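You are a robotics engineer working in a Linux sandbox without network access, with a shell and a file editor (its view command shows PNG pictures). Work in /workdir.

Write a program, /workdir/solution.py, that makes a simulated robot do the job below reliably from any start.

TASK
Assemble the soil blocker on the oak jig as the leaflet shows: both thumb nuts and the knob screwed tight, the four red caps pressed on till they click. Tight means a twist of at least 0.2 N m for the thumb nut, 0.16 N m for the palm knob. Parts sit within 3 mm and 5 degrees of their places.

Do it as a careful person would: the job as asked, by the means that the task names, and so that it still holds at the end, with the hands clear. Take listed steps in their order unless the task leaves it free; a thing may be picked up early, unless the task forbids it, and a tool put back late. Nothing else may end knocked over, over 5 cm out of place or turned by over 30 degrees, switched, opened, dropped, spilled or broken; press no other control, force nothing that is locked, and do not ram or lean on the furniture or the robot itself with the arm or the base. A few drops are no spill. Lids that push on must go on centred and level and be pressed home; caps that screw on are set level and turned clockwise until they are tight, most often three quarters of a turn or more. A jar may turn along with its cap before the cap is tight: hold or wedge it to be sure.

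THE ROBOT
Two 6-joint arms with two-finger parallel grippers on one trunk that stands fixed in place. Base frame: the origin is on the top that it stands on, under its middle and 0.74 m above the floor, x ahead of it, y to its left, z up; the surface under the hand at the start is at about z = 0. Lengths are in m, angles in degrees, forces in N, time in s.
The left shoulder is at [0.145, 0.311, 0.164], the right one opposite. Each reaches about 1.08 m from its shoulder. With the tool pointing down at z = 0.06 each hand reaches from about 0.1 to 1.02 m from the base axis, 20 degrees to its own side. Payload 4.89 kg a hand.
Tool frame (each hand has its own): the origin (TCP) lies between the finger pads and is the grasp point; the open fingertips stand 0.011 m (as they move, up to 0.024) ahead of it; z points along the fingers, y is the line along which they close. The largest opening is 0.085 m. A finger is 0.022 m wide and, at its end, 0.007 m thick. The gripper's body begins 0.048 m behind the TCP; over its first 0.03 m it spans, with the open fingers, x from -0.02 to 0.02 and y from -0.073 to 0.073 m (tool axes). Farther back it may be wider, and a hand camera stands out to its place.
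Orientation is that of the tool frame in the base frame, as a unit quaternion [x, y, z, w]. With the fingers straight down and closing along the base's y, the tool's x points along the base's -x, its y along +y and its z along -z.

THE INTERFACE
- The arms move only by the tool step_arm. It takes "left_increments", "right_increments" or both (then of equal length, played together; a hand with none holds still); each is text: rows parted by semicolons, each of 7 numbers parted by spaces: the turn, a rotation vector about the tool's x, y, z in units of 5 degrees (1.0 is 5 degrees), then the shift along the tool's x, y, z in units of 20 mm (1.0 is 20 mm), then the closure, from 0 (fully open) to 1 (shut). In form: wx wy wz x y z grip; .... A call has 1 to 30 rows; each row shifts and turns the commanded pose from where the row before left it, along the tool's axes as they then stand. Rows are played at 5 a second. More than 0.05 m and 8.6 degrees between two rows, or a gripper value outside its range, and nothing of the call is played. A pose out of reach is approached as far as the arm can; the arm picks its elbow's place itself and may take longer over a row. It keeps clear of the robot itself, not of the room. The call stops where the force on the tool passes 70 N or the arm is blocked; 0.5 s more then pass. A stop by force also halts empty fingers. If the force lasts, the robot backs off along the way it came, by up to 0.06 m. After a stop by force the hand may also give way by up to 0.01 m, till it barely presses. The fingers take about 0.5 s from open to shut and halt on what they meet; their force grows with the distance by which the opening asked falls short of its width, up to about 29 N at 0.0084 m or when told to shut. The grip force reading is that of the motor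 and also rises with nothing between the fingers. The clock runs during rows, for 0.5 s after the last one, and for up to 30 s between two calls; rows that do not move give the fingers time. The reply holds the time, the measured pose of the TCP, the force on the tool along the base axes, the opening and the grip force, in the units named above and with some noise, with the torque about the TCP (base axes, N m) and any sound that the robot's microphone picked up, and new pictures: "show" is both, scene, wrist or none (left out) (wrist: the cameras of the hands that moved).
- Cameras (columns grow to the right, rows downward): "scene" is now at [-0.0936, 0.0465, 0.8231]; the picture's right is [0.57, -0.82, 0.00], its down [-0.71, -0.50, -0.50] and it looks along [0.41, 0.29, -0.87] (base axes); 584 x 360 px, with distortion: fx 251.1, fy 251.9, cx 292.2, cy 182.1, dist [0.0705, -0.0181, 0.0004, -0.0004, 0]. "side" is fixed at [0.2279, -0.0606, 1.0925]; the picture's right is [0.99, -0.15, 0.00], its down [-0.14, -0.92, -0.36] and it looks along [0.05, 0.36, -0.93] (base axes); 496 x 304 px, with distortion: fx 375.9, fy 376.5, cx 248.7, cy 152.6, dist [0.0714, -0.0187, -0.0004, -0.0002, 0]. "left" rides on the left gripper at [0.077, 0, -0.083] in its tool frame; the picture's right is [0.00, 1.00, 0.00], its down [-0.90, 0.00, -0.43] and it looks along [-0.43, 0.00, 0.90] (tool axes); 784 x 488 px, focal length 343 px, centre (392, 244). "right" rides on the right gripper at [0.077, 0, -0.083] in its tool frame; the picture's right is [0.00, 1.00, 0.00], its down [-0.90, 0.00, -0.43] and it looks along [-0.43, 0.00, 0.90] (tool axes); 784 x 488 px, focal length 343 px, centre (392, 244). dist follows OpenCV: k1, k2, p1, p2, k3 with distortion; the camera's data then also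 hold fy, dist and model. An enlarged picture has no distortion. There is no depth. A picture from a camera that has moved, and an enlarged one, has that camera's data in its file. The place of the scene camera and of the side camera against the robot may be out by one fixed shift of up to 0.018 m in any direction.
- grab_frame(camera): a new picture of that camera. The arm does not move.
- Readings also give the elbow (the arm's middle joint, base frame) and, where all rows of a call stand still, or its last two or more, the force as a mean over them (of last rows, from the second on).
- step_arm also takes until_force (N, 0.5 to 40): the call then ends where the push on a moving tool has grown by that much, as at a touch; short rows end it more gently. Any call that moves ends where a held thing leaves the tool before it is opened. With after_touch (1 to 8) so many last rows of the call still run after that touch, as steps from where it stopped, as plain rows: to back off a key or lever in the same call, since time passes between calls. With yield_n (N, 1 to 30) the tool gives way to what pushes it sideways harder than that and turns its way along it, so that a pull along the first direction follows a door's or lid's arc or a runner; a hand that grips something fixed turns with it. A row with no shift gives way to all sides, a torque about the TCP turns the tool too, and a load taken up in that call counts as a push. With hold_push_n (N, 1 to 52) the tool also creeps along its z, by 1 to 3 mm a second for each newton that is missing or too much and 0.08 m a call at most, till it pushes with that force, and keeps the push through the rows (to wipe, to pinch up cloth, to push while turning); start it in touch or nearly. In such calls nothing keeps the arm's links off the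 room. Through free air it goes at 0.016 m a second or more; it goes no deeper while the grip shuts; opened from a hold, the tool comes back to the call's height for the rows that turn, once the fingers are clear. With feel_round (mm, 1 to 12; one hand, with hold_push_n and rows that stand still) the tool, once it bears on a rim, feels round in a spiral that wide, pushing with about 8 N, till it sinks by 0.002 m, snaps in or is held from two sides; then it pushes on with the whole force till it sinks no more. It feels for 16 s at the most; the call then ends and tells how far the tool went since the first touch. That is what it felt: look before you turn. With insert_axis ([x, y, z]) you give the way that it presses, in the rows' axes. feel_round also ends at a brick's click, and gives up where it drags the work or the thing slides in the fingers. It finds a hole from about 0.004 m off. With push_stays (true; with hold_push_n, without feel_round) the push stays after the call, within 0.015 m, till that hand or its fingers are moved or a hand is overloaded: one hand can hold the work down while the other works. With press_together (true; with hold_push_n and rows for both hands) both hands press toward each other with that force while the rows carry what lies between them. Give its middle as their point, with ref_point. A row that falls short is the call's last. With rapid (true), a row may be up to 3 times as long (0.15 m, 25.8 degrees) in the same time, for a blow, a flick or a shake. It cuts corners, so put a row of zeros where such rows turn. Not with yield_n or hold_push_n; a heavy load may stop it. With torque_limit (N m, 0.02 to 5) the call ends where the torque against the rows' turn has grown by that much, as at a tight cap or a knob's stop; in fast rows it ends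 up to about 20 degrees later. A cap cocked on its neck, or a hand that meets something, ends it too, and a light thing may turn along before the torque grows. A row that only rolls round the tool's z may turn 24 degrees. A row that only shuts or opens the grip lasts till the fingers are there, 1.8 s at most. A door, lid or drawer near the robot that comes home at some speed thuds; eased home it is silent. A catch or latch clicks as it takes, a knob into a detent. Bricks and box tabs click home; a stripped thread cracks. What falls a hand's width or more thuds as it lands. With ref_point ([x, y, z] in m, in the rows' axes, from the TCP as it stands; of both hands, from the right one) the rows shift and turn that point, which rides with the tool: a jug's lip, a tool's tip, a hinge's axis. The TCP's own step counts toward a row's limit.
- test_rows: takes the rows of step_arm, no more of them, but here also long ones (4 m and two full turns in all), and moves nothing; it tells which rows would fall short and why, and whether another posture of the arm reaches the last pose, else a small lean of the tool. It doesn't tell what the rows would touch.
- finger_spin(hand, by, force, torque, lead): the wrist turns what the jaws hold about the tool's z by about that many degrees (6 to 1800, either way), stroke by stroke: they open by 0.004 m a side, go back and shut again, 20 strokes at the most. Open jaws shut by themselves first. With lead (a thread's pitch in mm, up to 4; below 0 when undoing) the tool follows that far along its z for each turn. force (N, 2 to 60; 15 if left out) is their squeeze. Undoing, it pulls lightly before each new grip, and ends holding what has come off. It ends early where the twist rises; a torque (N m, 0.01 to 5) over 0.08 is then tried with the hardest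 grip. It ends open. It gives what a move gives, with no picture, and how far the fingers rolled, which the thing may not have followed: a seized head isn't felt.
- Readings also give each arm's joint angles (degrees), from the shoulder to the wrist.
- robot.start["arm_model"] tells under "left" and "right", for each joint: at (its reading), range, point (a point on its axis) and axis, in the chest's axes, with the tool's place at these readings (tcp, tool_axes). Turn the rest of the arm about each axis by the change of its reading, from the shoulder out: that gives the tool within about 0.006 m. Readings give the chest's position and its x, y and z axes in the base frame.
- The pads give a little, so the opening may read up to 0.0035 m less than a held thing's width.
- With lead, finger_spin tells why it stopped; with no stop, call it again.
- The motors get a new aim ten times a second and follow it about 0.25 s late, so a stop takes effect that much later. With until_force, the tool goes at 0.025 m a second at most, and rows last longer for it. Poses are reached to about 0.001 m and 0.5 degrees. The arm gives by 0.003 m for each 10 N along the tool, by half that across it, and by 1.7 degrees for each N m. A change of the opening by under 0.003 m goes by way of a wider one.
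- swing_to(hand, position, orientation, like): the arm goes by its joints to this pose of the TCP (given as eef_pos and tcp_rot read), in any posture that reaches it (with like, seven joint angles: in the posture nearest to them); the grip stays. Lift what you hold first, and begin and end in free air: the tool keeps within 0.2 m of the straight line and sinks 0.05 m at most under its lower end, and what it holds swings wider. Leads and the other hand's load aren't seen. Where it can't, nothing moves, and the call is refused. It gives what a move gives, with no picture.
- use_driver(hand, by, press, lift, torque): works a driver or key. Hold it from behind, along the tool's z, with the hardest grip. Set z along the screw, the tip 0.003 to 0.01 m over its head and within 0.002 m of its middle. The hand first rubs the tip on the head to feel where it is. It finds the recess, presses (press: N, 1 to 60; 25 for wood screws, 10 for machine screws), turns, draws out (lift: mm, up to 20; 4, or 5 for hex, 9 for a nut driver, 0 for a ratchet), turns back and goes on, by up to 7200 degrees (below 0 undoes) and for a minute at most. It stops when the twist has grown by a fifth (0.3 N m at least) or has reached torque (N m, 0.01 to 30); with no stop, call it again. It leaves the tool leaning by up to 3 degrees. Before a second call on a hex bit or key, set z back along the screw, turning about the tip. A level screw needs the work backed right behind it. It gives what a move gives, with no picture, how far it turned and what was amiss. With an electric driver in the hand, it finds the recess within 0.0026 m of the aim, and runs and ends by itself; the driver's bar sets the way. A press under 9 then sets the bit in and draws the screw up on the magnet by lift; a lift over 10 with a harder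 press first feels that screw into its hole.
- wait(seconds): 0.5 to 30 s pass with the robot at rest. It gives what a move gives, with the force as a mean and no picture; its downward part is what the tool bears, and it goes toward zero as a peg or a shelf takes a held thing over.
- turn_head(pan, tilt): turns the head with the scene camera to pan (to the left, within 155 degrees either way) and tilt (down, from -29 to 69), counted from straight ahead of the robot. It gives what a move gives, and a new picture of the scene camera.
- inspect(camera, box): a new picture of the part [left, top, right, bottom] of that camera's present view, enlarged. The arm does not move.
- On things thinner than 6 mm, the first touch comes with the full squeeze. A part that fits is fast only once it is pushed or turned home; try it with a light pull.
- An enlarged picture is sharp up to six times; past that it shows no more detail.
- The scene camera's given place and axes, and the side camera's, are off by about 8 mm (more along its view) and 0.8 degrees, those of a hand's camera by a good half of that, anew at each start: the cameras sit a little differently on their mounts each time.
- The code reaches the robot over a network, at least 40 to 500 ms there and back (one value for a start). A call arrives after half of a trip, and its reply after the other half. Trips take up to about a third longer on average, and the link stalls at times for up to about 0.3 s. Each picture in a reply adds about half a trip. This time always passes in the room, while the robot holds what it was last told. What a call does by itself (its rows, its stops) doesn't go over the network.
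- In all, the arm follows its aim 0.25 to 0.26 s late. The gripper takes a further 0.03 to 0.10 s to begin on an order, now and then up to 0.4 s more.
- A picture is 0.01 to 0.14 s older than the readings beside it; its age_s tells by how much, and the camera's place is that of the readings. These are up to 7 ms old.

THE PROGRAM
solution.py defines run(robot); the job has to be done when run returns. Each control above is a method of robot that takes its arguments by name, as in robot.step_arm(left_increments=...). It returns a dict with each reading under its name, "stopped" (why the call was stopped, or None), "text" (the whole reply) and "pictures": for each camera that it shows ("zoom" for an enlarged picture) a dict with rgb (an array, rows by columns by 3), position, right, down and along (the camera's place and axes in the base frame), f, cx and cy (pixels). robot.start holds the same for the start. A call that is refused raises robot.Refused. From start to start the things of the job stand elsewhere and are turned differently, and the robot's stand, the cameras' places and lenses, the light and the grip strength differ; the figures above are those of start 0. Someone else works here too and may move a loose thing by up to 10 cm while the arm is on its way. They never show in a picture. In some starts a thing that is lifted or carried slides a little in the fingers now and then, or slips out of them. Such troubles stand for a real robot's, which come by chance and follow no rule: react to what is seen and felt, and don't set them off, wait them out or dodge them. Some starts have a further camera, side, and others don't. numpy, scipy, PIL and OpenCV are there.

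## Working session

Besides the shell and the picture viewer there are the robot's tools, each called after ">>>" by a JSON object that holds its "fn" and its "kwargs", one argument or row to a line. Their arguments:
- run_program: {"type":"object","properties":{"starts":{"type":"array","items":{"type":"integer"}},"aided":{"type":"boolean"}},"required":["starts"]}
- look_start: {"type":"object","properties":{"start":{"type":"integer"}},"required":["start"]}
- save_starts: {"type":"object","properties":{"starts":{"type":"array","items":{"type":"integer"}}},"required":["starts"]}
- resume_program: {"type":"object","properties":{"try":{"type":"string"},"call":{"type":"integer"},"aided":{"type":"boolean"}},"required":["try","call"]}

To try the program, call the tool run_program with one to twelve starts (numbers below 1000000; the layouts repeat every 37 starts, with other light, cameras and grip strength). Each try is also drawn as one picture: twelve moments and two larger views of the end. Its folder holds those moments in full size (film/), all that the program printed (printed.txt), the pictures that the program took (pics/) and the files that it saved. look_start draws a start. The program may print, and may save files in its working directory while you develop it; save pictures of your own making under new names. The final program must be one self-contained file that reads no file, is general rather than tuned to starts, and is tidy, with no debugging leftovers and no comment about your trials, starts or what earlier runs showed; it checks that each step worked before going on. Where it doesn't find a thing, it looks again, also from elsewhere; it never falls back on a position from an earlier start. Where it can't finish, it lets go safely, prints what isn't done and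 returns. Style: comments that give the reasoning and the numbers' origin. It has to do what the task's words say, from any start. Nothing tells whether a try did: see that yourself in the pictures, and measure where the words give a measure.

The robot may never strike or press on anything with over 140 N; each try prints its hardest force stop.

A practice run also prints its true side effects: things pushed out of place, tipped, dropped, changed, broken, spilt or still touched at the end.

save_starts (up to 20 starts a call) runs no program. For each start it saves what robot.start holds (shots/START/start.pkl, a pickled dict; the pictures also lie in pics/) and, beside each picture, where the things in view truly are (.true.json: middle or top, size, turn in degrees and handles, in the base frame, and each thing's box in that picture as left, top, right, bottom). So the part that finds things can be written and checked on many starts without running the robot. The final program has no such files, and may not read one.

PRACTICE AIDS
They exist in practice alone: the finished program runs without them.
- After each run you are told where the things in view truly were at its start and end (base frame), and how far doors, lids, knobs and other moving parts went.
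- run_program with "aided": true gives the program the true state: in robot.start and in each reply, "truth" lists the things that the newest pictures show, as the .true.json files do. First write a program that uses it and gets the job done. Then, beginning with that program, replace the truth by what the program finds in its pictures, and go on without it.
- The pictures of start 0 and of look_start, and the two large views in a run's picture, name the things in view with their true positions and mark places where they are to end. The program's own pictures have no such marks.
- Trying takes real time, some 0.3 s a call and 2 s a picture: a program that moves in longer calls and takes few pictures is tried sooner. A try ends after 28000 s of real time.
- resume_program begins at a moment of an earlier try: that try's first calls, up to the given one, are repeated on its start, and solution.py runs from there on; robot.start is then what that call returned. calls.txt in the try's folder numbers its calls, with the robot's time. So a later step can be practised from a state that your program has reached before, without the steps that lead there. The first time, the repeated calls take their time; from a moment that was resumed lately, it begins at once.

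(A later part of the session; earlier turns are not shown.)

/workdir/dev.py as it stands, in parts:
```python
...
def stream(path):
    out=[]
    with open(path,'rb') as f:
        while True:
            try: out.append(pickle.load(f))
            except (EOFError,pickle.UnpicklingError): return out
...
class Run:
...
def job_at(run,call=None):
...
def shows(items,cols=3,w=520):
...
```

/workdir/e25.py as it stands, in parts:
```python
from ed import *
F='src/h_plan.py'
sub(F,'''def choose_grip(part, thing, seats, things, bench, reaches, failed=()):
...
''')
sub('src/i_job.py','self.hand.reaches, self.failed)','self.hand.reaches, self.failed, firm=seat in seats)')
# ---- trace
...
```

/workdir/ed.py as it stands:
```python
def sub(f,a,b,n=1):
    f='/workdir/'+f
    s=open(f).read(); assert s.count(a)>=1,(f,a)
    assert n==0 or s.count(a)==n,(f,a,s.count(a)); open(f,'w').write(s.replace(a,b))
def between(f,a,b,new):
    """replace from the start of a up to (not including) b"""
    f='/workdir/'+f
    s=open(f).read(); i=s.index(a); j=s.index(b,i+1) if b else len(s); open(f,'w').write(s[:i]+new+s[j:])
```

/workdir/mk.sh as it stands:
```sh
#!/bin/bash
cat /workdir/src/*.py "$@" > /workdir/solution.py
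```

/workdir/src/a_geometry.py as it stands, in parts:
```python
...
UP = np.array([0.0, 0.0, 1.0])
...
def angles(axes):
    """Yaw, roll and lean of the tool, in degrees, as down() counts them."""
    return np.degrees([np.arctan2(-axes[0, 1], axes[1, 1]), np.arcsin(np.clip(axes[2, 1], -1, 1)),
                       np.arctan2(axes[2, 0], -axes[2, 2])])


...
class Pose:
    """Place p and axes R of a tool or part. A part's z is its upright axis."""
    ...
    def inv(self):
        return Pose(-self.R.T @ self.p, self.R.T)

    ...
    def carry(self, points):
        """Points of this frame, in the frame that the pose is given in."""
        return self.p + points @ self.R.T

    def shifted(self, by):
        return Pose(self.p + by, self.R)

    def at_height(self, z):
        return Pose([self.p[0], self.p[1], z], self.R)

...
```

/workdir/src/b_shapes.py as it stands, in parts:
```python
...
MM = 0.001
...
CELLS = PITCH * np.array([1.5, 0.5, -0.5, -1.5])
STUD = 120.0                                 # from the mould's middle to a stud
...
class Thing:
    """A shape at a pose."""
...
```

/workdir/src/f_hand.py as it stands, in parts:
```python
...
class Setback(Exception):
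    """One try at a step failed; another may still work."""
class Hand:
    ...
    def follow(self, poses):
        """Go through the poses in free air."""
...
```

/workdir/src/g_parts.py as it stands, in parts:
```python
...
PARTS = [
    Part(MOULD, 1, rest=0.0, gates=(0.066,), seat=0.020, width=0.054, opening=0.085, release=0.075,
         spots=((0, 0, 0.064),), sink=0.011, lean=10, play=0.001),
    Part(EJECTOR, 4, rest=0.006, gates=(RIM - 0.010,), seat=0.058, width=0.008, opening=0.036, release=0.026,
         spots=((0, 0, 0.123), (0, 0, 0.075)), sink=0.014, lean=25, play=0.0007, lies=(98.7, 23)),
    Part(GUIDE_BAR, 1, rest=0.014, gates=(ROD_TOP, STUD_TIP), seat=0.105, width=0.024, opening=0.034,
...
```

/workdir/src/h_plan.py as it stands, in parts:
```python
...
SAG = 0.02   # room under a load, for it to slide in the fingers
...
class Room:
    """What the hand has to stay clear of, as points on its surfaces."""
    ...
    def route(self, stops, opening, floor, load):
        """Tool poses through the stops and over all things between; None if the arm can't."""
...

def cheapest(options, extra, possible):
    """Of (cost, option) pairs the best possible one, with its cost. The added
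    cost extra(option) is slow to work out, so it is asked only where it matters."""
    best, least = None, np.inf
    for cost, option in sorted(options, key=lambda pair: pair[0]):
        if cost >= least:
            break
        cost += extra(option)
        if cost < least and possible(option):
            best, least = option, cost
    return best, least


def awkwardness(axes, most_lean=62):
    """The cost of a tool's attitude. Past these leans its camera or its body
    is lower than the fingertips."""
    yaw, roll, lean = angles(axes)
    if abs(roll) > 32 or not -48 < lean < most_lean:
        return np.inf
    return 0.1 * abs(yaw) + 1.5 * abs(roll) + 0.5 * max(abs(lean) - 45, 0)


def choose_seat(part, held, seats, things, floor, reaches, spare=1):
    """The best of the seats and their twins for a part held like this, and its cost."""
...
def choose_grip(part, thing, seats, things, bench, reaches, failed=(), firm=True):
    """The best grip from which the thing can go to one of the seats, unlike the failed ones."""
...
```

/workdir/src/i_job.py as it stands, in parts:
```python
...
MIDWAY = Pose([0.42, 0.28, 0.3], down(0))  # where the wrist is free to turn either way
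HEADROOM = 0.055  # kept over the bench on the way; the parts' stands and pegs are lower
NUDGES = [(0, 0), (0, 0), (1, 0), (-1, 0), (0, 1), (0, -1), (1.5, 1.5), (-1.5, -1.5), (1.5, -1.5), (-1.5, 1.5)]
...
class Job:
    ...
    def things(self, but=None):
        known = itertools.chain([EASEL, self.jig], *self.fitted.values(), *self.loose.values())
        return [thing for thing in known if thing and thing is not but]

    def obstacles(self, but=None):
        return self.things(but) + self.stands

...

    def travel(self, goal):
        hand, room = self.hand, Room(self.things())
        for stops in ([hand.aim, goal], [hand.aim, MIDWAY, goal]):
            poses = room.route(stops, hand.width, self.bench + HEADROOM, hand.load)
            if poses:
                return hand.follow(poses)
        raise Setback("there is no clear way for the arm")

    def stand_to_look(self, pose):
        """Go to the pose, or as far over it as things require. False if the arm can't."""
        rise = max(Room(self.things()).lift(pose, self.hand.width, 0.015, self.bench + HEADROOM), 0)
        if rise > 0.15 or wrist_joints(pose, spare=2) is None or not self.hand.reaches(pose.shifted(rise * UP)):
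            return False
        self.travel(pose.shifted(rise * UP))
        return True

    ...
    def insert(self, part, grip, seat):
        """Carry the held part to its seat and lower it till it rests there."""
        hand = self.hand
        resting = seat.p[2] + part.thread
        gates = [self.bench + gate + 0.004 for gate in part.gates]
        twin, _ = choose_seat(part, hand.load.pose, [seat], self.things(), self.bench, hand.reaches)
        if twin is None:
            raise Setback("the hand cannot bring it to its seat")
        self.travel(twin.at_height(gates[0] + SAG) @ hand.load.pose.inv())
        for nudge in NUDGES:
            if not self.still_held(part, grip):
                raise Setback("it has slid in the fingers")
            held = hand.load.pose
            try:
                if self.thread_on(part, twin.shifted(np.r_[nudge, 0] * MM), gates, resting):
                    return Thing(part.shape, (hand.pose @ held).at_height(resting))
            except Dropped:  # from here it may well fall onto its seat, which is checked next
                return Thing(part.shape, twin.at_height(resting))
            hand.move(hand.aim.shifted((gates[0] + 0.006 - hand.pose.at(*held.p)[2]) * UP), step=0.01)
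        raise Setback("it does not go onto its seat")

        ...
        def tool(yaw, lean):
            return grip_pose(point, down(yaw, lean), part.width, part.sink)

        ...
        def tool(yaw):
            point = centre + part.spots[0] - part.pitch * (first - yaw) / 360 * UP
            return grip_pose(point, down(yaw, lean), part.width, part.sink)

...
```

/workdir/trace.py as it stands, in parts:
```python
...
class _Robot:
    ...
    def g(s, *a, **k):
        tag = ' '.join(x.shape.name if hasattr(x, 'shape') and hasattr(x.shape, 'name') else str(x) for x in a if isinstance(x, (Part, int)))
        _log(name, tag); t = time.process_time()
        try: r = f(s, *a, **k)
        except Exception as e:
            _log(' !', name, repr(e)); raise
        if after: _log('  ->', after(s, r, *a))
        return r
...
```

```bash
cd /workdir && cat trace.py h1.py harness.py dev.py res.py lg.sh dl.sh ed.py; ls runs | tail -30; nproc; free -g
```

```text
# ======== development tracing (never part of the final program)
import pickle, time, sys, resource
np.set_printoptions(suppress=True, precision=1, linewidth=200)
_LOG = open('log.txt', 'w'); _S = {'t': 0, 'n': 0, 'views': [], 'truth': [], 'calls': 0}
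def _log(*a):
    print(f"[{_S['t']:6.0f} c{_S['calls']}]", *a, file=_LOG, flush=True)
def _fmt(p): return f'{p.p*1000} y{np.degrees(p.yaw):.1f} t{p.tilt:.1f}'
_TN = {'mould': 'four-cell mould', 'cap': 'push cap', 'knob': 'palm knob', 'rod': 'ejector'}
def _true(shape, pose):
    c = pose.at(*shape.middle); T = [t for t in _S['truth'] if t['name'] == _TN.get(shape.name, shape.name)]
    if not T: return ''
    t = min(T, key=lambda t: np.linalg.norm(np.array(t['centre']) - c))
    return f"true {np.array(t['centre'])*1000} foot {t['foot_top_z'][0]*1000:.0f} y{t['yaw']} t{t['tilt']}"
class _Robot:
    def __init__(s, r): s._r = r; s.start = r.start; s.Refused = r.Refused
    def __getattr__(s, name):
        f = getattr(s._r, name)
        def call(**k):
            _S['calls'] += 1
            r = f(**k); _S['t'] = r.get('time', _S['t'])
            if r.get('truth'): _S['truth'] = r['truth']
            extra = [l for l in r['text'].split('\n') if not l.startswith(('time', 'left', 'right', 'chest', 'head'))]
            if name == 'step_arm' and extra: _log('   step:', np.array(r['left_eef_pos'])*1000, r['left_contact_force'], r['left_width'], ' '.join(extra)[:100])
            if name == 'test_rows' and 'every row is in reach' not in r['text']: _log('   test:', r['text'][:150].replace('\n', ' '))
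            return r
        return call
_view_init = View.__init__
def _vi(s, picture, opening, mount):
    _view_init(s, picture, opening, mount); s.n = _S['n']; _S['n'] += 1
    d = {k: v for k, v in picture.items() if k != 'rgb'}; d['png'] = cv2.imencode('.png', s.rgb)[1]; d['opening'] = opening; d['mount'] = mount; d['t'] = _S['t']
    pickle.dump(d, _VF); _VF.flush()
_VF = open('views.pkl', 'wb'); _FF = open('fits.pkl', 'wb')
View.__init__ = _vi
_fit = fit
def fit(shape, pose, views, slack, reach=0.004, frame=None, among=()):
    p, q = _fit(shape, pose, views, slack, reach, frame, among)
    who = sys._getframe(1).f_code.co_name
    pickle.dump(dict(who=who, shape=shape.name, start=(pose.p, pose.R), end=(p.p, p.R), q=q, views=[v.n for v in views], slack=slack, frame=frame and (frame.p, frame.R), among=[(t.shape.name, t.pose.p, t.pose.R) for t in among], true=_true(shape, p)), _FF); _FF.flush()
    if who not in ('<listcomp>', 'spot', 'take_stock', 'gone', 'trial') and not (who == 'refit' and sys._getframe(2).f_code.co_name != 'still_held' or who == 'refit' and 'quality' in sys._getframe(2).f_locals):
        _log(f'  fit {who} {shape.name} v{views[-1].n} q{q:.2f} {_fmt(p)} d{(p.at(*shape.middle)-pose.at(*shape.middle))*1000}', _true(shape, p))
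    return p, q
def _wrap(cls, name, after=None):
    f = getattr(cls, name)
    def g(s, *a, **k):
        tag = ' '.join(x.shape.name if hasattr(x, 'shape') and hasattr(x.shape, 'name') else str(x) for x in a if isinstance(x, (Part, int)))
        _log(name, tag); t = time.process_time()
        try: r = f(s, *a, **k)
        except Exception as e:
            _log(' !', name, repr(e)); raise
        if after: _log('  ->', after(s, r, *a))
        return r
    setattr(cls, name, g)
def _stock(s, r, *a): return f'bench {s.bench*1000:.1f} jig {_fmt(s.jig.pose)} ' + ' '.join(f'{p.shape.name}:{len(s.loose[p])}' for p in PARTS)
_wrap(Job, 'step'); _wrap(Job, 'take_stock', _stock); _wrap(Job, 'search', lambda s, r, p: [_fmt(t.pose) for t in s.loose[p]]); _wrap(Job, 'set_down'); _wrap(Job, 'examine', lambda s, r, p, t, l=None, e=(): f"{r} v{_S['n']-1} q{_S.get('q', 0):.2f} " + (f'lump {len(l)} {l.mean(0)*1000} ' if l is not None else '') + (f'mid {t.middle*1000} t{t.pose.tilt:.1f} ' + _true(p.shape, t.pose) if t.pose else '')); _wrap(Job, 'press_home')
_wrap(Job, 'pick', lambda s, r, p, t, g: f'{r} tool {angles(g.tool.R)} kind {g.kind} w {s.hand.width}')
_wrap(Job, 'insert', lambda s, r, p, g, seat: s.hand.load and f'tool {angles(s.hand.pose.R)} off {((s.hand.pose @ s.hand.load.pose).p - seat.p - p.thread*UP)*1000} click {s.hand.clicked}')
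_wrap(Job, 'strokes', lambda s, r, *a: r); _wrap(Job, 'tighten', lambda s, r, p, t: ' '.join(_S.pop('tw', [])) + _fmt(t.pose) + ' ' + _true(p.shape, t.pose))
_rec = recognise
def recognise(*a):
    p, q = _rec(*a); _S['q'] = q
    pickle.dump(dict(who='recognise', shape=a[0].shape.name, start=(p.p, p.R), end=(p.p, p.R), q=q + 1, views=[v.n for v in a[2]]), _FF); _FF.flush()
    return p, q
_ci = Job.close_in
def _ciw(s, part, thing, grip):
    _log(f'  grip {angles(grip.tool.R)} {grip.kind} open {grip.opening:.3f} cpu {time.process_time():.0f} rss {resource.getrusage(0).ru_maxrss // 1024}'); return _ci(s, part, thing, grip)
Job.close_in = _ciw
_sh = Job.still_held
def _shw(s, part, grip):
    r = _sh(s, part, grip); L = s.hand.load.pose
    _log('  held', r, 'slid', (L.at(*grip.spot) - grip.held.at(*grip.spot)) @ grip.held.R * 1000, 'turn', np.degrees(turn_between(grip.held.R, L.R) @ grip.held.R)); return r
Job.still_held = _shw
_play = Hand.play
def _pl(s, path, still=0, **o):
    r = _play(s, path, still, **o)
    if sys._getframe(1).f_code.co_name == 'settle':
        L = sys._getframe(1).f_locals; _S.setdefault('settle', []).append(f"{L['miss'][0]*1000:.1f},{L['miss'][1]*1000:.1f},{np.degrees(L['twist']):.2f}")
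    elif _S.get('settle'): _log('   settle', ' '.join(_S.pop('settle')))
    if sys._getframe(1).f_code.co_name == 'tighten':
        L = sys._getframe(1).f_locals; tw = s.moment[2] + np.cross(s.pose.p - L['centre'], s.force)[2]
        if path[-1][1] == 1: _S.setdefault('tw', []).append(f"{tw:.2f}" + ('!' if s.stopped else '')); _S['f'] = s.width
        elif _S.get('tw'):
            T = _S.pop('tw')
            if len(T) > 1 or len(L['peaks']) % 8 == 2: _log(f"   stroke {len(L['peaks'])-1}", *T, f"f {_S['f']} open {tw:.2f} c {L['centre']*1000}")
    return r
Hand.play = _pl
def _state(s):
    h = s.hand; T = lambda D: [[(t.pose.p, t.pose.R) for t in D[p]] for p in PARTS]
    return dict(bench=s.bench, jig=(s.jig.pose.p, s.jig.pose.R), loose=T(s.loose), fitted=T(s.fitted), done=[s.done[p] for p in PARTS], spare=s.spare and (s.spare.p, s.spare.R), stands=[(t.shape.name, t.pose.p, t.pose.R) for t in s.stands], backdrop=(s.backdrop.height, s.backdrop.wood, np.packbits(s.backdrop.plain)), last_seen=s.last_seen,
                mount=h.mount, bias=h.bias, aim=(h.aim.p, h.aim.R), closure=h.closure, calls=_S['calls'], width=h.width, pose=(h.pose.p, h.pose.R))
_SF = open('states.pkl', 'wb'); _step = Job.step
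def _st(s, part, k):
    pickle.dump(_state(s), _SF); _SF.flush()
    if globals().get('STOP') == (part.shape.name, k): raise Setback.__base__('stop here')
    return _step(s, part, k)
Job.step = _st
def _restore(s):
    import base64
    d = pickle.loads(base64.b64decode(RESUME)); h = s.hand
    s.bench, s.jig, s.spare, s.last_seen = d['bench'], Thing(JIG, Pose(*d['jig'])), d['spare'] and Pose(*d['spare']), d['last_seen']
    s.stands = [Thing({x.name: x for x in (TRAY, RACK, TRESTLE)}[n], Pose(p, R)) for n, p, R in d['stands']]
    b = s.backdrop = Backdrop.__new__(Backdrop); b.height, b.wood = d['backdrop'][:2]; b.plain = np.unpackbits(d['backdrop'][2])[:SPACE[0] * SPACE[1]].reshape(SPACE[:2])
    for i, p in enumerate(PARTS):
        s.loose[p] = [Thing(p.shape, Pose(*q)) for q in d['loose'][i]]; s.fitted[p] = [Thing(p.shape, Pose(*q)) for q in d['fitted'][i]]; s.done[p] = d['done'][i]
    h.mount, h.bias, h.aim, h.closure, h.width, h.pose = d['mount'], d['bias'], Pose(*d['aim']), d['closure'], d['width'], Pose(*d['pose']); _S['calls'] = d['calls']
_hinit = Hand.__init__
def _hi(s, robot):
    if 'left_eef_pos' in robot.start: return _hinit(s, robot)
    s.robot, s.load, s.clicked, s.stopped = robot, None, False, None
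Hand.__init__ = _hi
_run = run
def run(robot):
    if globals().get('RESUME'): Job.survey = _restore
    try: _run(_Robot(robot))
    except Exception:
        import traceback; _log('CRASH', traceback.format_exc()); print('CRASH')
    _log('end', 'cpu', time.process_time())


SEED = 1; TIGHTEN = False
def DROPS(start): return {'mould': 0.3, 'ejector': 0.45, 'guide bar': 0.4, 'thumb nut': 0.5, 'spring': 0.4, 'press bar': 0.4, 'cap': 0.4, 'knob': 0.9}
def LAST(start): return 'knob'


# ======== practice harness (never part of the final program): the program itself lets go of parts on the way
import os, re, random as _random
_start = int((re.findall(r'start(\d+)', os.getcwd()) or [0])[-1]); _rng = _random.Random(SEED * 1000 + _start)
_log('cwd', os.getcwd(), 'start', _start)
_H = {'armed': None, 'done': set()}
_hstep = Job.step
def _hs(s, part, k):
    key = (part.shape.name, k); _H['key'] = key
    if key not in _H['done']:
        _H['done'].add(key); _H['armed'] = None
        if _rng.random() < DROPS(_start).get(part.shape.name, 0):
            _H['armed'] = _rng.choice(['lift', 'travel', 'travel', 'travel', 'travel', 'descent'])
    return _hstep(s, part, k)
Job.step = _hs
_hplay = Hand.play
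def _hp(s, path, still=0, **o):
    f = sys._getframe(1); names = []
    while f and len(names) < 6: names.append(f.f_code.co_name); f = f.f_back
    phase = 'lift' if 'pick' in names and 'move' in names else 'travel' if 'travel' in names and 'insert' in names else 'descent' if 'thread_on' in names and 'feel' in names else None
    if not (s.load and phase and phase == _H['armed']): return _hplay(s, path, still, **o)
    _H['armed'] = None; path = list(path); n = _rng.randrange(len(path) if phase != 'descent' else min(len(path), 3))
    load, s.load = s.load, None; ajar = max(0, 1 - (s.width + 0.004) / FULL_OPEN)
    _hplay(s, path[:n] + [(p, ajar) for p, _ in (path[n:] + path[-1:] * 2)[:2]], **o)
    _hplay(s, [(s.aim, ajar)], still=2); _hplay(s, [(s.aim, 1.0)], still=1)
    _log('HARNESS DROP', _H['key'], phase, n, len(path), 'from', s.pose.at(*load.middle) * 1000)
    raise Dropped()
Hand.play = _hp
_htighten = Job.tighten
def _ht(s, part, thing):
    if TIGHTEN: return _htighten(s, part, thing)
Job.tighten = _ht
_hassemble = Job.assemble
def _ha(s):
    _rng.seed(SEED * 100000 + int(sum(s.robot.start['left_eef_pos']) * 1e4)); s.survey(); gone = set()
    for part in PARTS:
        for k in range(s.done[part], part.count):
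            s.failed = []
            try: ok = not (part.shape in (SPRING, CAP) and k in gone) and any(s.attempt(part, k) for _ in range(4))
            except Stuck as e: _log('STUCK', e); ok = False
            if not ok:
                _log('HARNESS GIVES UP', part.shape.name, k); print('gave up', part.shape.name, k)
                if part.shape in (MOULD, GUIDE_BAR, PRESS_BAR): return
                if part.shape is EJECTOR: gone.add(k)
                if s.last_seen is None and s.loose[part] and s.loose[part][0].pose.tilt > 10: s.loose[part].append(s.loose[part].pop(0))
                s.last_seen = None
                if len(s.fitted[part]) == k:
                    x = {4: CELLS, 2: [STUD, -STUD], 1: [0]}[part.count][k]
                    s.fitted[part].append(Thing(part.shape, s.jig.pose @ Pose([x * MM, 0, part.seat])))
            s.done[part] += 1
        if part.shape.name == LAST(_start): return
Job.assemble = _ha
import glob,pickle,json,time,os,sys
for _f in sorted(glob.glob('/workdir/src/*.py')):
    exec(compile(open(_f).read(),_f,'exec'))
np.set_printoptions(suppress=True,precision=2,linewidth=170)
def truth(s):
    T={}
    for f in glob.glob(f'/workdir/shots/{s}/pics/*.true.json'):
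        for t in json.load(open(f))['things']: T[(t['name'],tuple(t['centre']))]=t
    return list(T.values())
def tile(ims,cols,out='/workdir/v/m1.png',w=None):
    ims=[np.clip(i,0,255).astype(np.uint8) for i in ims]
    ims=[np.dstack([i]*3) if i.ndim==2 else i for i in ims]
    if w: ims=[cv2.resize(i,(w,i.shape[0]*w//i.shape[1]),interpolation=cv2.INTER_AREA) for i in ims]
    H=max(i.shape[0] for i in ims);W=max(i.shape[1] for i in ims)
    M=np.zeros((-(-len(ims)//cols)*H,cols*W,3),np.uint8)
    for k,i in enumerate(ims):
        r,c=divmod(k,cols);M[r*H:r*H+i.shape[0],c*W:c*W+i.shape[1]]=i
    cv2.imwrite(out,M[...,::-1])
M0=np.r_[np.radians([0.435,-0.09,-0.28]),np.array([3.75,-0.67,3.27])/1000]
def draw(v,items,k=2,fingers_too=False):
    im=cv2.resize(v.rgb,None,fx=k,fy=k,interpolation=cv2.INTER_CUBIC)
    def dots(P,col):
        for q in v.project(P):
            if abs(q).max()<5000: cv2.circle(im,tuple(np.round(((q+.5)*k-.5)*8).astype(int)),12*k,col,-1,cv2.LINE_AA,3)
    for shape,pose in items:
        P=pose.carry(shape.edges_from(pose.inv().carry(v.p))[0]); dots(P[v.shows(P)],(0,255,255))
    if fingers_too:
        for f in v.fingers:
            q=v.project(v.tool.carry(f.hull.points)); q=q[abs(q).max(1)<1e4]
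            if len(q)>2: cv2.polylines(im,[cv2.convexHull((q*k).astype(np.int32))],True,(255,0,255),k)
    return im
def fmt(p): return f'{p.p*1000} yaw {np.degrees(p.yaw):.1f} tilt {p.tilt:.1f}'
def load(run): return pickle.load(open(f'/workdir/runs/{run}/D.pkl','rb'))
def survey(s):
    D=load(f'009_start{s}'); m=pickle.load(open(f'/workdir/runs/009_start{s}/mount.pkl','rb'))
    m=m[0] if isinstance(m,tuple) else m
    return [View(p,0.085,m) for p in D]
def crop(v,P,r,items=(),size=200):
    c=v.project(P); k=size/(2*r*v.f/v.depth(P))
    M=np.array([[k,0,size/2-k*c[0]],[0,k,size/2-k*c[1]]])
    im=cv2.warpAffine(v.rgb,M,(size,size),flags=cv2.INTER_CUBIC)
    for shape,pose in items:
        Q=pose.carry(shape.edges_from(pose.inv().carry(v.p))[0]); Q=Q[v.shows(Q)]
        for q in v.project(Q)@M[:,:2].T+M[:,2]:
            if abs(q).max()<4000: cv2.circle(im,tuple(np.round(q*8).astype(int)),7,(0,255,255),-1,cv2.LINE_AA,3)
    return im
def stream(path):
    out=[]
    with open(path,'rb') as f:
        while True:
            try: out.append(pickle.load(f))
            except (EOFError,pickle.UnpicklingError): return out
SHAPES={s.name:s for s in (JIG,MOULD,EJECTOR,ROD,GUIDE_BAR,PRESS_BAR,NUT,SPRING,CAP,KNOB)}
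class Run:
    def __init__(s,name):
        d=glob.glob(f'/workdir/runs/{name}*')[0]; s.dir=d
        s.raw=stream(d+'/views.pkl'); s.fits=stream(d+'/fits.pkl'); s.mount=s.raw[-1]['mount']; s.c={}
    def view(s,n):
        if n not in s.c:
            p=dict(s.raw[n]); p['rgb']=cv2.imdecode(p['png'],1); s.c[n]=View(p,p['opening'],s.mount)
        return s.c[n]
    def fits_of(s,n): return [f for f in s.fits if f['views'][-1]==n]
    def show(s,ns,cols=2,w=None,k=1):
        ims=[]
        for n in ns:
            F=s.fits_of(n); f=max(F,key=lambda f:np.nan_to_num(f['q'])) if F else None
            im=draw(s.view(n),[(SHAPES[f['shape']],Pose(*f['end']))] if f else [],k=k)
            cv2.putText(im,f"v{n} {f['who'] if f else ''} {f['q'] if f else 0:.2f}",(5,20),0,0.6,(255,255,0),2); ims.append(im)
        tile(ims,cols,w=w)
class FakeHand:
    def reaches(s,*a): return True
def job_at(run,call=None):
    S=stream(glob.glob(f'/workdir/runs/{run}*')[0]+'/states.pkl')
    d=S[-1] if call is None else [s for s in S if s['calls']==call][0]
    s=Job.__new__(Job); s.hand=FakeHand()
    s.bench, s.jig, s.spare, s.last_seen = d['bench'], Thing(JIG, Pose(*d['jig'])), d['spare'], d['last_seen']
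    s.loose={p:[Thing(p.shape, Pose(*q)) for q in d['loose'][i]] for i,p in enumerate(PARTS)}
    s.fitted={p:[Thing(p.shape, Pose(*q)) for q in d['fitted'][i]] for i,p in enumerate(PARTS)}
    s.done={p:d['done'][i] for i,p in enumerate(PARTS)}
    s.stands=[]; s.failed=[]
    if isinstance(s.spare,tuple): s.spare=Pose(*s.spare)
    if call!=S[0]['calls']:
        j0=job_at(run,S[0]['calls']); s.stands=j0.stands
    else: s.place_stands()
    return s
def heading(tool):
    x,y,_=tool.at(0,0,-0.242)-ARM_BASE
    return np.degrees(np.arctan2(y, x) + np.arcsin(0.134 / max(np.hypot(x, y), 0.134)))
def best_fit(R,n):
    F=[f for f in R.fits if n in f['views'] and f['who']=='recognise'] or R.fits_of(n)
    return max(F,key=lambda f:np.nan_to_num(f['q'])) if F else None
def shows(items,cols=3,w=520):
    ims=[]
    for run,ns in items:
        R=Run(run)
        for n in ns:
            f=best_fit(R,n); im=draw(R.view(n),[(SHAPES[f['shape']],Pose(*f['end']))] if f else [],k=1)
            cv2.putText(im,f"{run[-7:]} v{n} {f['who'] if f else ''} {f['q']%1.00001 if f else 0:.2f}",(5,25),0,0.9,(255,255,0),2); ims.append(im)
    tile(ims,cols,w=w)
"""res.py RUN CALL [extra files]: build solution.py to resume at that call"""
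import sys,pickle,base64,glob,subprocess
d=glob.glob(f'/workdir/runs/{sys.argv[1]}*')[0]; S=[]
with open(d+'/states.pkl','rb') as f:
    while True:
        try: S.append(pickle.load(f))
        except EOFError: break
print(d,[s['calls'] for s in S])
s=[s for s in S if s['calls']==int(sys.argv[2])][0]
open('/workdir/resume_state.py','w').write(f"RESUME = {base64.b64encode(pickle.dumps(s))!r}\n")
subprocess.run(['/workdir/mk.sh','/workdir/trace.py','/workdir/resume_state.py',*sys.argv[3:]])
#!/bin/bash
# lg.sh RUN FROMCALL TOCALL
awk -v a=${2:-0} -v b=${3:-99999} '{match($0,/c[0-9]+\]/); c=substr($0,RSTART+1,RLENGTH-2)+0; if(c>=a&&c<=b) print}' /workdir/runs/$1*/log.txt | sed -E 's/ stopped in row ([0-9]+) \(left hand\): the (force|torque).*/ \2@\1/; s/ +/ /g' | cut -c1-${W:-170}
#!/bin/bash
# dl.sh RUN FROM TO: the recovery lines only
W=${W:-190} /workdir/lg.sh $1 $2 $3 | grep -vE "settle|fit measure|take_stock|-> bench|\] (examine|pick|insert|search) [a-z ]*$|! (step|insert|pick) Dropped|! step|test:|fit refit" | sed -E 's/ cpu [0-9]+ rss [0-9]+//; s/^\[ ?[0-9]+ /[/'
def sub(f,a,b,n=1):
    f='/workdir/'+f
    s=open(f).read(); assert s.count(a)>=1,(f,a)
    assert n==0 or s.count(a)==n,(f,a,s.count(a)); open(f,'w').write(s.replace(a,b))
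def between(f,a,b,new):
    """replace from the start of a up to (not including) b"""
    f='/workdir/'+f
    s=open(f).read(); i=s.index(a); j=s.index(b,i+1) if b else len(s); open(f,'w').write(s[:i]+new+s[j:])
027_start3
027_start4
027_start5
027_start6
027_start7
028_start0
029_start0
030_start0
031_start0
032_start0
033_start0
033_start2
034_start0
035_start0
035_start2
035_start8
036_start0
036_start1
036_start2
036_start3
036_start4
036_start5
037_start10
037_start11
037_start12
037_start13
037_start14
037_start6
037_start7
037_start9
2
               total        used        free      shared  buff/cache   available
Mem:               3           0           3           0           0           3
Swap:              0           0           0
```

```bash
cd /workdir && grep "test:" runs/037_start6/log.txt | sed -E 's/^\[[^]]*\]//; s/[0-9.]+/N/g' | sort | uniq -c | sort -rn | head -8; grep -m3 "test:" runs/037_start6/log.txt; ls runs/037_start6; sed -n 600,603p runs/037_start6/calls.txt | cut -c1-400; grep -n "HARNESS DROP" runs/037_start6/log.txt
```

```text
   1151     test: left hand would fall short: row N, N (row N: the arm would meet the robot's body; short by N m and N degrees; no clear posture reaches the last
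    247     test: left hand would fall short: row N, N, N, N (row N: the arm would meet the robot's body; short by N m and N degrees; no clear posture reaches th
    145     test: left hand would fall short: row N, N (row N: the arm would meet the robot's body; short by N m and N degrees; no clear posture reaches the last 
    137     test: left hand would fall short: row N, N, N (row N: the arm would meet the robot's body; short by N m and N degrees; no clear posture reaches the l
    107     test: left hand would fall short: row N, N, N, N (row N: the arm would meet the robot's body; short by N m and N degrees; no clear posture reaches the
     23     test: left hand would fall short: row N, N, N (row N: the arm would meet the robot's body; short by N m and N degrees; no clear posture reaches the la
     17     test: left hand would fall short: row N (row N: the arm would meet the robot's body; short by N m and N degrees; no clear posture reaches the last pos
      8     test: left hand would fall short: row N, N (row N: the arm would meet the robot's body; short by N m and N degrees; another posture of the arm reache
[    32 c23]    test: left hand would fall short: row 2 (row 2: the arm would meet the robot's body; short by 0.005 m and 0.0 degrees; no clear posture reaches the last pos
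[   393 c229]    test: left hand would fall short: row 1, 2 (row 1: the arm would meet the robot's body; short by 0.018 m and 22.0 degrees; no clear posture reaches the last
[   397 c234]    test: left hand would fall short: row 1, 2 (row 1: the arm would meet the robot's body; short by 0.083 m and 42.0 degrees; no clear posture reaches the last
calls.txt
film
film.png
fits.pkl
log.txt
pics
printed.txt
solution.py
states.pkl
views.pkl
600 555.1 s step_arm
601 556.1 s step_arm
602 557.0 s step_arm
603 559.2 s step_arm
65:[   212 c121] HARNESS DROP ('ejector', 3) lift 1 5 from [582.8 232.7  96.7]
112:[   366 c208] HARNESS DROP ('thumb nut', 0) travel 17 30 from [224.3 466.6 200.2]
2024:[  1334 c2723] HARNESS DROP ('spring', 0) travel 3 26 from [296.7 104.7 112.8]
2056:[  1448 c2795] HARNESS DROP ('spring', 1) travel 7 21 from [280.8 259.6 146.7]
2090:[  1561 c2865] HARNESS DROP ('spring', 2) descent 2 32 from [263.9 444.3 224.6]
```

```bash
cd /workdir && cat t33.py t37.py; ls runs/036_start5; cat runs/036_start*/printed.txt | head -30
```

```text
from dev import *
P={p.shape.name:p for p in PARTS}
def test(run,call,ns,name,close,drop=None):
    R=Run(run); S=stream(R.dir+'/states.pkl'); j0=job_at(run,S[0]['calls']); j=job_at(run,call); part=P[name]; j.suspects=j0.suspects=[]
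    if drop: drop(j)
    t=time.time(); B=Backdrop([R.view(n) for n in range(9)],j0.things(),j.bench)
    W=[R.view(n) for n in ns]; L=B.lumps(W,j.things()); print(run,name,len(L),time.time()-t)
    for l in L[:3]: print('  ',len(l),l.mean(0)*1000,np.ptp(l,axis=0)*1000)
    t=time.time(); V=[R.view(n) for n in close]; G=poses_about(L[0].mean(0),part,j.bench)
    if part.shape.size>0.06:
        G2=B.fill(L[0],part.shape,[lying(part.shape,t,0) for t in (0,*part.lies)],W+V,j.things()); G+=G2
        for g in G2: print('     fill',fmt(g))
    print('   fill',time.time()-t)
    F=[fit(part.shape,g,V,(6,6,6,10,10,10),reach=0.008 if part.shape.size>0.06 else 0.004,among=j.things()) for g in G]
    F.sort(key=lambda f:-np.nan_to_num(f[1])); print('   fits',len(F),time.time()-t)
    for p,q in F[:3]: print('     ',round(q,2),fmt(p),p.at(*part.shape.middle)*1000)
    return draw(V[0],[(part.shape,F[0][0])],k=1)
if __name__=='__main__':
    def noknob(j): j.loose[P['knob']]=[]; j.fitted[P['knob']]=[]
    ims=[test('036_start5',251,range(63,71),'ejector',(71,72,73)),test('036_start5',251,range(76,80),'ejector',(76,77,78,79)),test('036_start5',186,range(46,50),'ejector',(46,48,49)),
      test('036_start5',44,range(13,17),'mould',(17,18,19),lambda j:j.loose[P['mould']].clear()),test('035_start0',133,range(32,36),'ejector',(36,37,38)),
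      test('035_start8',1586,range(137,149),'knob',(149,150,151),noknob)]
    tile(ims,3,w=520)
from dev import *
run=sys.argv[1]; names=sys.argv[2].split(','); N=int(sys.argv[3])
R=Run(run); S=stream(R.dir+'/states.pkl'); j0=job_at(run,S[0]['calls'])
B=Backdrop([R.view(n) for n in range(9)],j0.things(),j0.bench); m=j0.loose[PARTS[0]][0].pose
rng=np.random.default_rng(1)
for name in names:
    part=PART[SHAPES[name.replace('_',' ')]]; i=PARTS.index(part)
    for n in range(N):
        k=rng.integers(part.count)
        st=[s for s in S if s['done'][i]==k and (i==0 or s['done'][i-1]==PARTS[i-1].count)][0]
        j=job_at(run,st['calls']); j.backdrop=B; j.spare=Pose(m.p,spin(m.yaw)).at_height(0)
        src=j.loose[part].pop(0)
        xs={4:CELLS,2:[STUD,-STUD],1:[0]}[part.count]; seat=j.jig.pose@Pose([xs[k]*MM,0,part.seat])
        while True:
            tilt=float(sys.argv[4]) if len(sys.argv)>4 else rng.choice([part.lies[0]]*2+list(part.lies[1:])+([0] if part.shape is not EJECTOR else []))
            t=rng.uniform(); c=src.pose.p*t+seat.p*(1-t)+rng.normal(size=3)*0.04
            lie=lying(part.shape,tilt,j.bench); th=Thing(part.shape,Pose(c*[1,1,0],spin(rng.uniform(0,7)))@lie.shifted(-lie.at(*part.shape.middle)*[1,1,0]))
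            hit=[o for o in j.obstacles() if o.gap(th.skin).min()<0]
            if len(hit)==1 and hit[0].shape in (TRAY,RACK) and hit[0].gap(th.skin*[1,1,0]+[0,0,0.004]).max()<0:
                th.pose=th.pose.shifted(hit[0].shape.level*UP+0.0002*UP); hit=[o for o in j.obstacles() if o.gap(th.skin).min()<0]
            if not hit: break
        gap=min((o.gap(th.skin).min(),o.shape.name) for o in j.obstacles())
        j.loose[part].insert(0,th); t0=time.time(); g=None
        for level,seats in enumerate(j.goals(part,th,seat)):
            g=seats and choose_grip(part,th,seats,j.obstacles(),j.bench,j.hand.reaches)
            if g: break
        print(name,k,f'tilt {tilt} at {(th.middle*1000).round()} dir {np.degrees(np.arctan2(th.pose.R[1,2],th.pose.R[0,2])):.0f} gap {gap[0]*1000:.0f} {gap[1]}:',
              f'L{level} {angles(g.tool.R).round()} {g.kind} open {g.opening:.3f} n{len(seats)}' if g else 'NONE',f'{time.time()-t0:.0f}s',flush=True)
calls.txt
film
film.png
fits.pkl
log.txt
pics
printed.txt
solution.py
states.pkl
views.pkl
mould 1: it has slid in the fingers
mould 1: it slipped from the fingers
ejector 3: it slipped from the fingers
ejector 4: it was not found
ejector 4: it was not found
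ejector 4: it was not found
ejector 4: it was not found
ejector 4: it was not found
ejector 4: it was not found
ejector 4: it was not found
ejector 4: it was not found
stopped: too many tries have failed
not done: 1 x ejector
not done: 1 x guide bar
not done: 2 x thumb nut
not done: 4 x spring
not done: 1 x press bar
not done: 4 x cap
not done: 1 x knob
```

```bash
cd /workdir && cp -r src src_037 && cat > e30.py <<'EOF'
from ed import *
between('src/i_job.py','    def travel(self, goal):','    def stand_to_look','''    def travel(self, goal, by=()):
        """Go to the goal over all things, if possible by way of the given poses."""
        hand, room = self.hand, Room(self.obstacles())
        floor = self.bench + HEADROOM - SAG * bool(hand.load)
        for way in (by, [], [MIDWAY]):
            poses = room.route([hand.aim, *way, goal], hand.width, floor, hand.load)
            if poses:
                return hand.follow(poses)
        raise Setback("there is no clear way for the arm")

''')
sub('src/i_job.py','HEADROOM = 0.055  # kept over the bench on the way; the parts\' stands and pegs are lower','HEADROOM = 0.048  # kept over the bench on the way; the parts\' stands and pegs are lower')
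sub('src/i_job.py','''        self.travel(twin.at_height(gates[0] + SAG) @ hand.load.pose.inv())
''','''        # It is carried along the jig's far side, not over the blocker or the arm's foot.
        above = twin.at_height(gates[0] + SAG) @ hand.load.pose.inv()
        self.travel(above, by=[above.shifted(-0.085 * self.jig.pose.R[:, 1])])
''')
between('src/h_plan.py','def cheapest(','def awkwardness','''def cheapest(options, extra, possible):
    """Of (cost, option) pairs the best possible one, with its cost. The added cost
    extra(option) is slow to work out, and possible(option) takes a call to the
    robot, so they are asked only where it matters, and given up after 50 refusals."""
    best, least, refusals = None, np.inf, 0
    for cost, option in sorted(options, key=lambda pair: pair[0]):
        if cost >= least or refusals >= 50:
            break
        cost += extra(option)
        if cost < least:
            if possible(option):
                best, least = option, cost
            else:
                refusals += 1
    return best, least


''')
EOF
python e30.py && cat > t38.py <<'EOF'
from dev import *
# routes for every part, from a finished run's states
run=sys.argv[1]; S=stream(Run(run).dir+'/states.pkl')
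for st in S:
    j=job_at(run,st['calls']); part=next(p for p in PARTS if j.done[p]<p.count); k=j.done[part]
    if len(j.fitted[part])>k or not j.loose[part]: continue
    xs={4:CELLS,2:[STUD,-STUD],1:[0]}[part.count]; seat=j.jig.pose@Pose([xs[k]*MM,0,part.seat])
    th=j.loose[part][0]; g=choose_grip(part,th,[seat],j.obstacles(),j.bench,j.hand.reaches); j.loose[part].pop(0)
    load=Thing(part.shape,g.held); twin,_=choose_seat(part,g.held,[seat],j.things(),j.bench,j.hand.reaches)
    above=twin.at_height(j.bench+part.gates[0]+0.004+SAG)@g.held.inv()
    P=Room(j.obstacles()).route([g.tool.shifted(0.03*UP),above.shifted(-0.085*j.jig.pose.R[:,1]),above],part.width,j.bench+HEADROOM-SAG,load)
    print(part.shape.name,k,angles(g.tool.R).round(),angles(above.R).round(), 'NONE' if P is None else f'{len(P)} '+' '.join(f'{q.p[0]*100:.0f},{q.p[1]*100:.0f},{q.p[2]*100:.0f}' for q in [p@g.held for p in P[1::3]]))
EOF
time python t38.py 036_start1
```

```text
mould 0 [-95.   0.  10.] [-90.   0.  10.] 17 50,51,6 44,49,7 38,48,7 34,47,10 29,47,10 26,47,9
ejector 0 [ 5.  0. 30.] [ 0.  0. 30.] 21 47,31,5 43,37,6 40,43,6 37,50,6 35,55,9 31,55,13 26,55,12
ejector 1 [ 5.  0. 25.] [ 0.  0. 25.] 23 47,23,5 44,29,5 42,35,6 39,41,6 36,47,6 34,50,12 29,50,13 26,50,11
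ejector 2 [ 6.  0. 25.] [ 0.  0. 25.] 20 54,32,5 49,35,5 43,39,6 37,43,6 34,44,12 29,44,13 26,44,11
ejector 3 [ 6.  0. 25.] [ 0.  0. 25.] 21 55,24,5 50,28,5 44,32,5 39,36,6 35,39,9 31,39,13 26,39,12
guide bar 0 [92.  0. -0.] [90.  0. -0.] 12 37,50,5 35,47,14 31,47,23 26,47,23
thumb nut 0 [-0.  0. 45.] [-0.  0. 45.] 30 16,14,5 19,20,6 22,27,12 24,34,21 27,40,23 30,47,23 33,54,14 35,59,9 31,59,18 26,59,15
thumb nut 1 [ 0.  0. 45.] [ 0.  0. 45.] 20 17,20,5 22,24,5 27,29,11 32,33,9 34,35,10 29,35,16 26,35,15
spring 0 [-0.  0. 35.] [10.  0. 35.] 28 33,19,5 33,20,7 33,27,5 34,33,5 34,40,5 34,47,5 35,54,11 32,55,20 27,55,23
spring 1 [ 0.  0. 25.] [-50.   0.  25.] 28 33,13,5 33,14,7 33,21,7 34,28,5 34,35,5 34,42,5 35,49,11 32,50,20 27,50,23
spring 2 [ 0.  0. 25.] [-50.   0.  25.] 26 39,13,5 39,14,8 38,20,11 37,27,5 36,34,5 35,41,8 34,44,17 29,44,23 26,44,22
spring 3 [-0.  0. 25.] [-20.   0.  25.] 22 39,19,5 39,20,7 37,26,5 36,32,5 35,38,11 32,39,20 27,39,23
press bar 0 [-88.   0.  10.] [-90.   0.  10.] 14 42,50,5 37,48,9 34,47,17 29,47,23 26,47,22
cap 0 [-0.  0. 30.] [ 0.  0. 30.] 28 22,14,5 24,20,6 26,27,14 28,34,23 30,40,23 32,47,16 35,54,11 32,55,20 27,55,23
cap 1 [-0.  0. 25.] [-30.   0.  25.] 24 22,20,5 25,26,11 27,32,20 30,38,23 33,45,16 35,50,14 31,50,23 26,50,23
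cap 2 [-0.  0. 30.] [40.  0. 30.] 21 28,20,5 29,26,6 31,33,11 33,39,9 35,44,14 31,44,23 26,44,23
cap 3 [ 0.  0. 25.] [ 0.  0. 25.] 22 28,14,5 29,20,5 31,26,5 33,32,6 35,38,11 32,39,20 27,39,23
knob 0 [ 0.  0. 25.] [-0.  0. 25.] 30 28,-1,5 29,6,5 30,13,5 31,20,7 32,27,5 33,34,5 34,41,6 35,47,15 31,47,24 26,47,23
real	0m46.720s
user	0m46.857s
sys	0m0.752s
```

```bash
cd /workdir && cat > e31.py <<'EOF'
from ed import *
sub('src/i_job.py','''        # It is carried along the jig's far side, not over the blocker or the arm's foot.
        above = twin.at_height(gates[0] + SAG) @ hand.load.pose.inv()
        self.travel(above, by=[above.shifted(-0.085 * self.jig.pose.R[:, 1])])
''','''        self.carry_to(twin.at_height(gates[0] + SAG) @ hand.load.pose.inv())
''')
sub('src/i_job.py','''    def stand_to_look(self, pose):''','''    def carry_to(self, goal):
        """Take a part round the jig's end and along its far side, rather than over the blocker."""
        jig, corner = self.jig.pose, -0.17
        start, end = jig.inv().carry(np.array([self.hand.aim.p, goal.p]))[:, 0]
        stops = [corner, end] if start < corner else [end]
        self.travel(goal, [goal.shifted(jig.R @ [along - end, -0.085, 0]) for along in stops])

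    def stand_to_look(self, pose):''')
EOF
python e31.py && ./mk.sh trace.py && python -c "import solution" && rm -f log.txt views.pkl fits.pkl states.pkl; ./dl.sh 037_start11 0 99999 | head -60
```

```text
[c0] cwd /workdir/runs/037_start11 start 11
[c19] step mould 0
[c23] grip [-80.3 0. 10. ] (0, 10, 0, 0.011) open 0.085
[c26] fit close_in mould v9 q0.91 [550. 509.6 -0.2] y99.8 t0.1 d[-0.2 -0.4 -0. ] true [551. 510. 53.] foot 0 y-80.0 t0
[c33] held True slid [ 0.1 -0.2 -0. ] turn [-0. -0.8 0.1]
[c33] -> True tool [-80.2 0. 10.1] kind (0, 10, 0, 0.011) w 0.054
[c36] held True slid [ 0.1 -0.1 -0. ] turn [ 0.1 -0.5 0.1]
[c43] step: [263.1 470.4 95.1] [0.1, 0.1, -4.8] 0.054 force@20
[c43] -> tool [-89.8 -0.1 10.7] off [ 0.4 0.8 -0.4] click False
[c48] step ejector 0
[c51] grip [-4.1 0. 30. ] (0, 30, 0, 0.014) open 0.036
[c54] fit close_in ejector v14 q0.96 [446.3 312.7 5.6] y85.8 t0.1 d[-0. -0. 0.] true [447. 313. 77.] foot 6 y-94.0 t0
[c60] held True slid [-0.1 -0.1 0. ] turn [ 0. -0.3 0.1]
[c60] -> True tool [-4.2 0.1 30. ] kind (0, 30, 0, 0.014) w 0.0079
[c63] held True slid [ 0.4 -0.1 0. ] turn [0.1 0.5 0.4]
[c67] step: [266.1 547.8 193.5] [0.5, 0.3, 1.2] 0.0079 force@13
[c67] -> tool [ 0.1 0.1 29.8] off [ 0.5 0.3 -0.7] click False
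[c72] step ejector 1
[c75] grip [-4.1 0. 25. ] (0, 25, 0, 0.014) open 0.036
[c78] fit close_in ejector v19 q0.96 [526. 306.7 5.6] y85.8 t0.1 d[-0. 0. 0.] true [527. 307. 77.] foot 6 y-94.0 t0
[c85] held True slid [ 0. -0.1 0. ] turn [0.1 0.1 0.3]
[c85] -> True tool [-4.2 0.1 25. ] kind (0, 25, 0, 0.014) w 0.0079
[c89] HARNESS DROP ('ejector', 1) travel 17 20 from [262.7 494.5 193. ]
[c91] step ejector 1
[c115] -> True v28 q0.59 lump 485 [345.4 486.2 40. ] mid [399.6 484.8 34. ] t88.6 true [404. 485. 30.] foot -1 y-92.0 t84
[c115] -> ['[329.1 488. 32.2] y87.9 t88.6', '[440.4 232.9 5.4] y85.8 t0.0', '[520.1 226.9 5.4] y86.0 t0.0']
[c126] grip [177.5 -3.8 -43.6] (1, 45, 75, -0.0016) open 0.013
[c129] fit close_in ejector v29 q0.37 [329.8 487.4 32.2] y88.3 t88.6 d[ 0.7 -0.1 0. ] true [404. 485. 30.] foot -1 y-92.0 t84
[c151] -> True v36 q0.67 lump 365 [346.1 487.7 36.1] mid [400.1 484.3 32.4] t86.9 true [404. 485. 30.] foot -1 y-92.0 t84
[c151] -> ['[329.6 486.5 28.5] y87.9 t86.9', '[440.4 232.9 5.4] y85.8 t0.0', '[520.1 226.9 5.4] y86.0 t0.0']
[c166] grip [-2.1 -5.7 56.8] (1, -30, 0, -0.0016) open 0.013
[c169] fit close_in ejector v37 q0.36 [331.9 487.5 28.5] y88.3 t86.9 d[ 2.3 1.5 -0. ] true [404. 485. 30.] foot -1 y-92.0 t84
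[c190] -> True v44 q0.62 lump 351 [347.2 487.6 37.4] mid [399.8 485.1 34. ] t88.2 true [404. 485. 30.] foot -1 y-92.0 t84
[c190] -> ['[329.3 488.4 31.8] y87.4 t88.2', '[440.4 232.9 5.4] y85.8 t0.0', '[520.1 226.9 5.4] y86.0 t0.0']
[c203] grip [-2.6 2.4 58.2] (1, -30, 0, -0.0016) open 0.013
[c206] fit close_in ejector v45 q0.67 [331.3 487.7 31.8] y87.6 t88.2 d[ 2. -0.5 0. ] true [404. 485. 30.] foot -1 y-92.0 t84
[c219] grip [-2.4 2.3 58.2] (1, -30, 0, -0.0016) open 0.013
[c222] fit close_in ejector v46 q0.72 [333.5 487.8 31.7] y87.6 t88.1 d[ 2.3 0. -0. ] true [404. 485. 30.] foot -1 y-92.0 t84
[c235] grip [-2.4 2.2 58.1] (1, -30, 0, -0.0016) open 0.013
[c238] fit close_in ejector v47 q0.71 [334.1 487.8 31.6] y87.6 t88.0 d[ 0.6 0.1 -0. ] true [404. 485. 30.] foot -1 y-92.0 t84
[c244] ! pick Setback('the fingers did not get round it')
[c244] step ejector 1
[c268] -> True v55 q0.60 lump 347 [347.7 487.2 37.5] mid [399.1 485.1 33.8] t89.3 true [404. 485. 30.] foot -1 y-92.0 t84
[c268] -> ['[328.6 488.3 32.9] y87.6 t89.3', '[440.4 232.9 5.4] y85.8 t0.0', '[520.1 226.9 5.4] y86.0 t0.0']
[c278] grip [177.5 -1.4 -44.3] (0, 45, 75, -0.0016) open 0.013
[c281] fit close_in ejector v56 q0.33 [330.7 487.7 32.9] y87.9 t89.2 d[ 2.1 -0.3 -0. ] true [404. 485. 30.] foot -1 y-92.0 t84
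[c303] -> True v63 q0.61 lump 355 [346.4 487.6 36.3] mid [401. 485.9 31.1] t84.9 true [404. 485. 30.] foot -1 y-92.0 t84
[c303] -> ['[330.8 490.7 24.8] y86.7 t84.9', '[440.4 232.9 5.4] y85.8 t0.0', '[520.1 226.9 5.4] y86.0 t0.0']
[c313] grip [-3.3 6.7 54.9] (0, -30, 0, -0.0016) open 0.013
[c316] fit close_in ejector v64 q0.37 [330.6 489.3 24.9] y86.6 t84.9 d[-0.2 -1.5 0. ] true [404. 485. 30.] foot -1 y-92.0 t84
[c337] -> True v71 q0.59 lump 333 [346.9 487.6 36.2] mid [399.2 484.9 34.2] t88.9 true [404. 485. 30.] foot -1 y-92.0 t84
[c337] -> ['[328.6 488.2 32.9] y87.7 t88.9', '[440.4 232.9 5.4] y85.8 t0.0', '[520.1 226.9 5.4] y86.0 t0.0']
[c347] grip [177.4 -1. -43.9] (0, 45, 75, -0.0016) open 0.013
[c350] fit close_in ejector v72 q0.31 [331.6 487.8 32.8] y87.8 t88.8 d[ 3. -0.2 -0. ] true [404. 485. 30.] foot -1 y-92.0 t84
[c372] -> True v79 q0.55 lump 394 [346.5 487.9 37. ] mid [400. 484.9 33.3] t87.6 true [404. 485. 30.] foot -1 y-92.0 t84
[c372] -> ['[329.5 488.1 30.4] y89.4 t87.6', '[440.4 232.9 5.4] y85.8 t0.0', '[520.1 226.9 5.4] y86.0 t0.0']
[c387] grip [-2.8 -6.2 42.6] (0, -45, 45, -0.0016) open 0.013
[c390] fit close_in ejector v80 q0.25 [328.1 487.9 30.4] y90.2 t87.6 d[-1.3 0.9 -0. ] true [404. 485. 30.] foot -1 y-92.0 t84
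[c411] -> True v87 q0.56 lump 357 [347.2 487.6 35.8] mid [399. 485. 33.9] t89.1 true [404. 485. 30.] foot -1 y-92.0 t84
[c411] -> ['[328.5 488.2 32.8] y88.0 t89.1', '[440.4 232.9 5.4] y85.8 t0.0', '[520.1 226.9 5.4] y86.0 t0.0']
```

```bash
cd /workdir && python -c "
from dev import *
shows([('037_start11',[22,23,24,25,26,27,28,29])],cols=3,w=640)"
```

```text
(no output)
```

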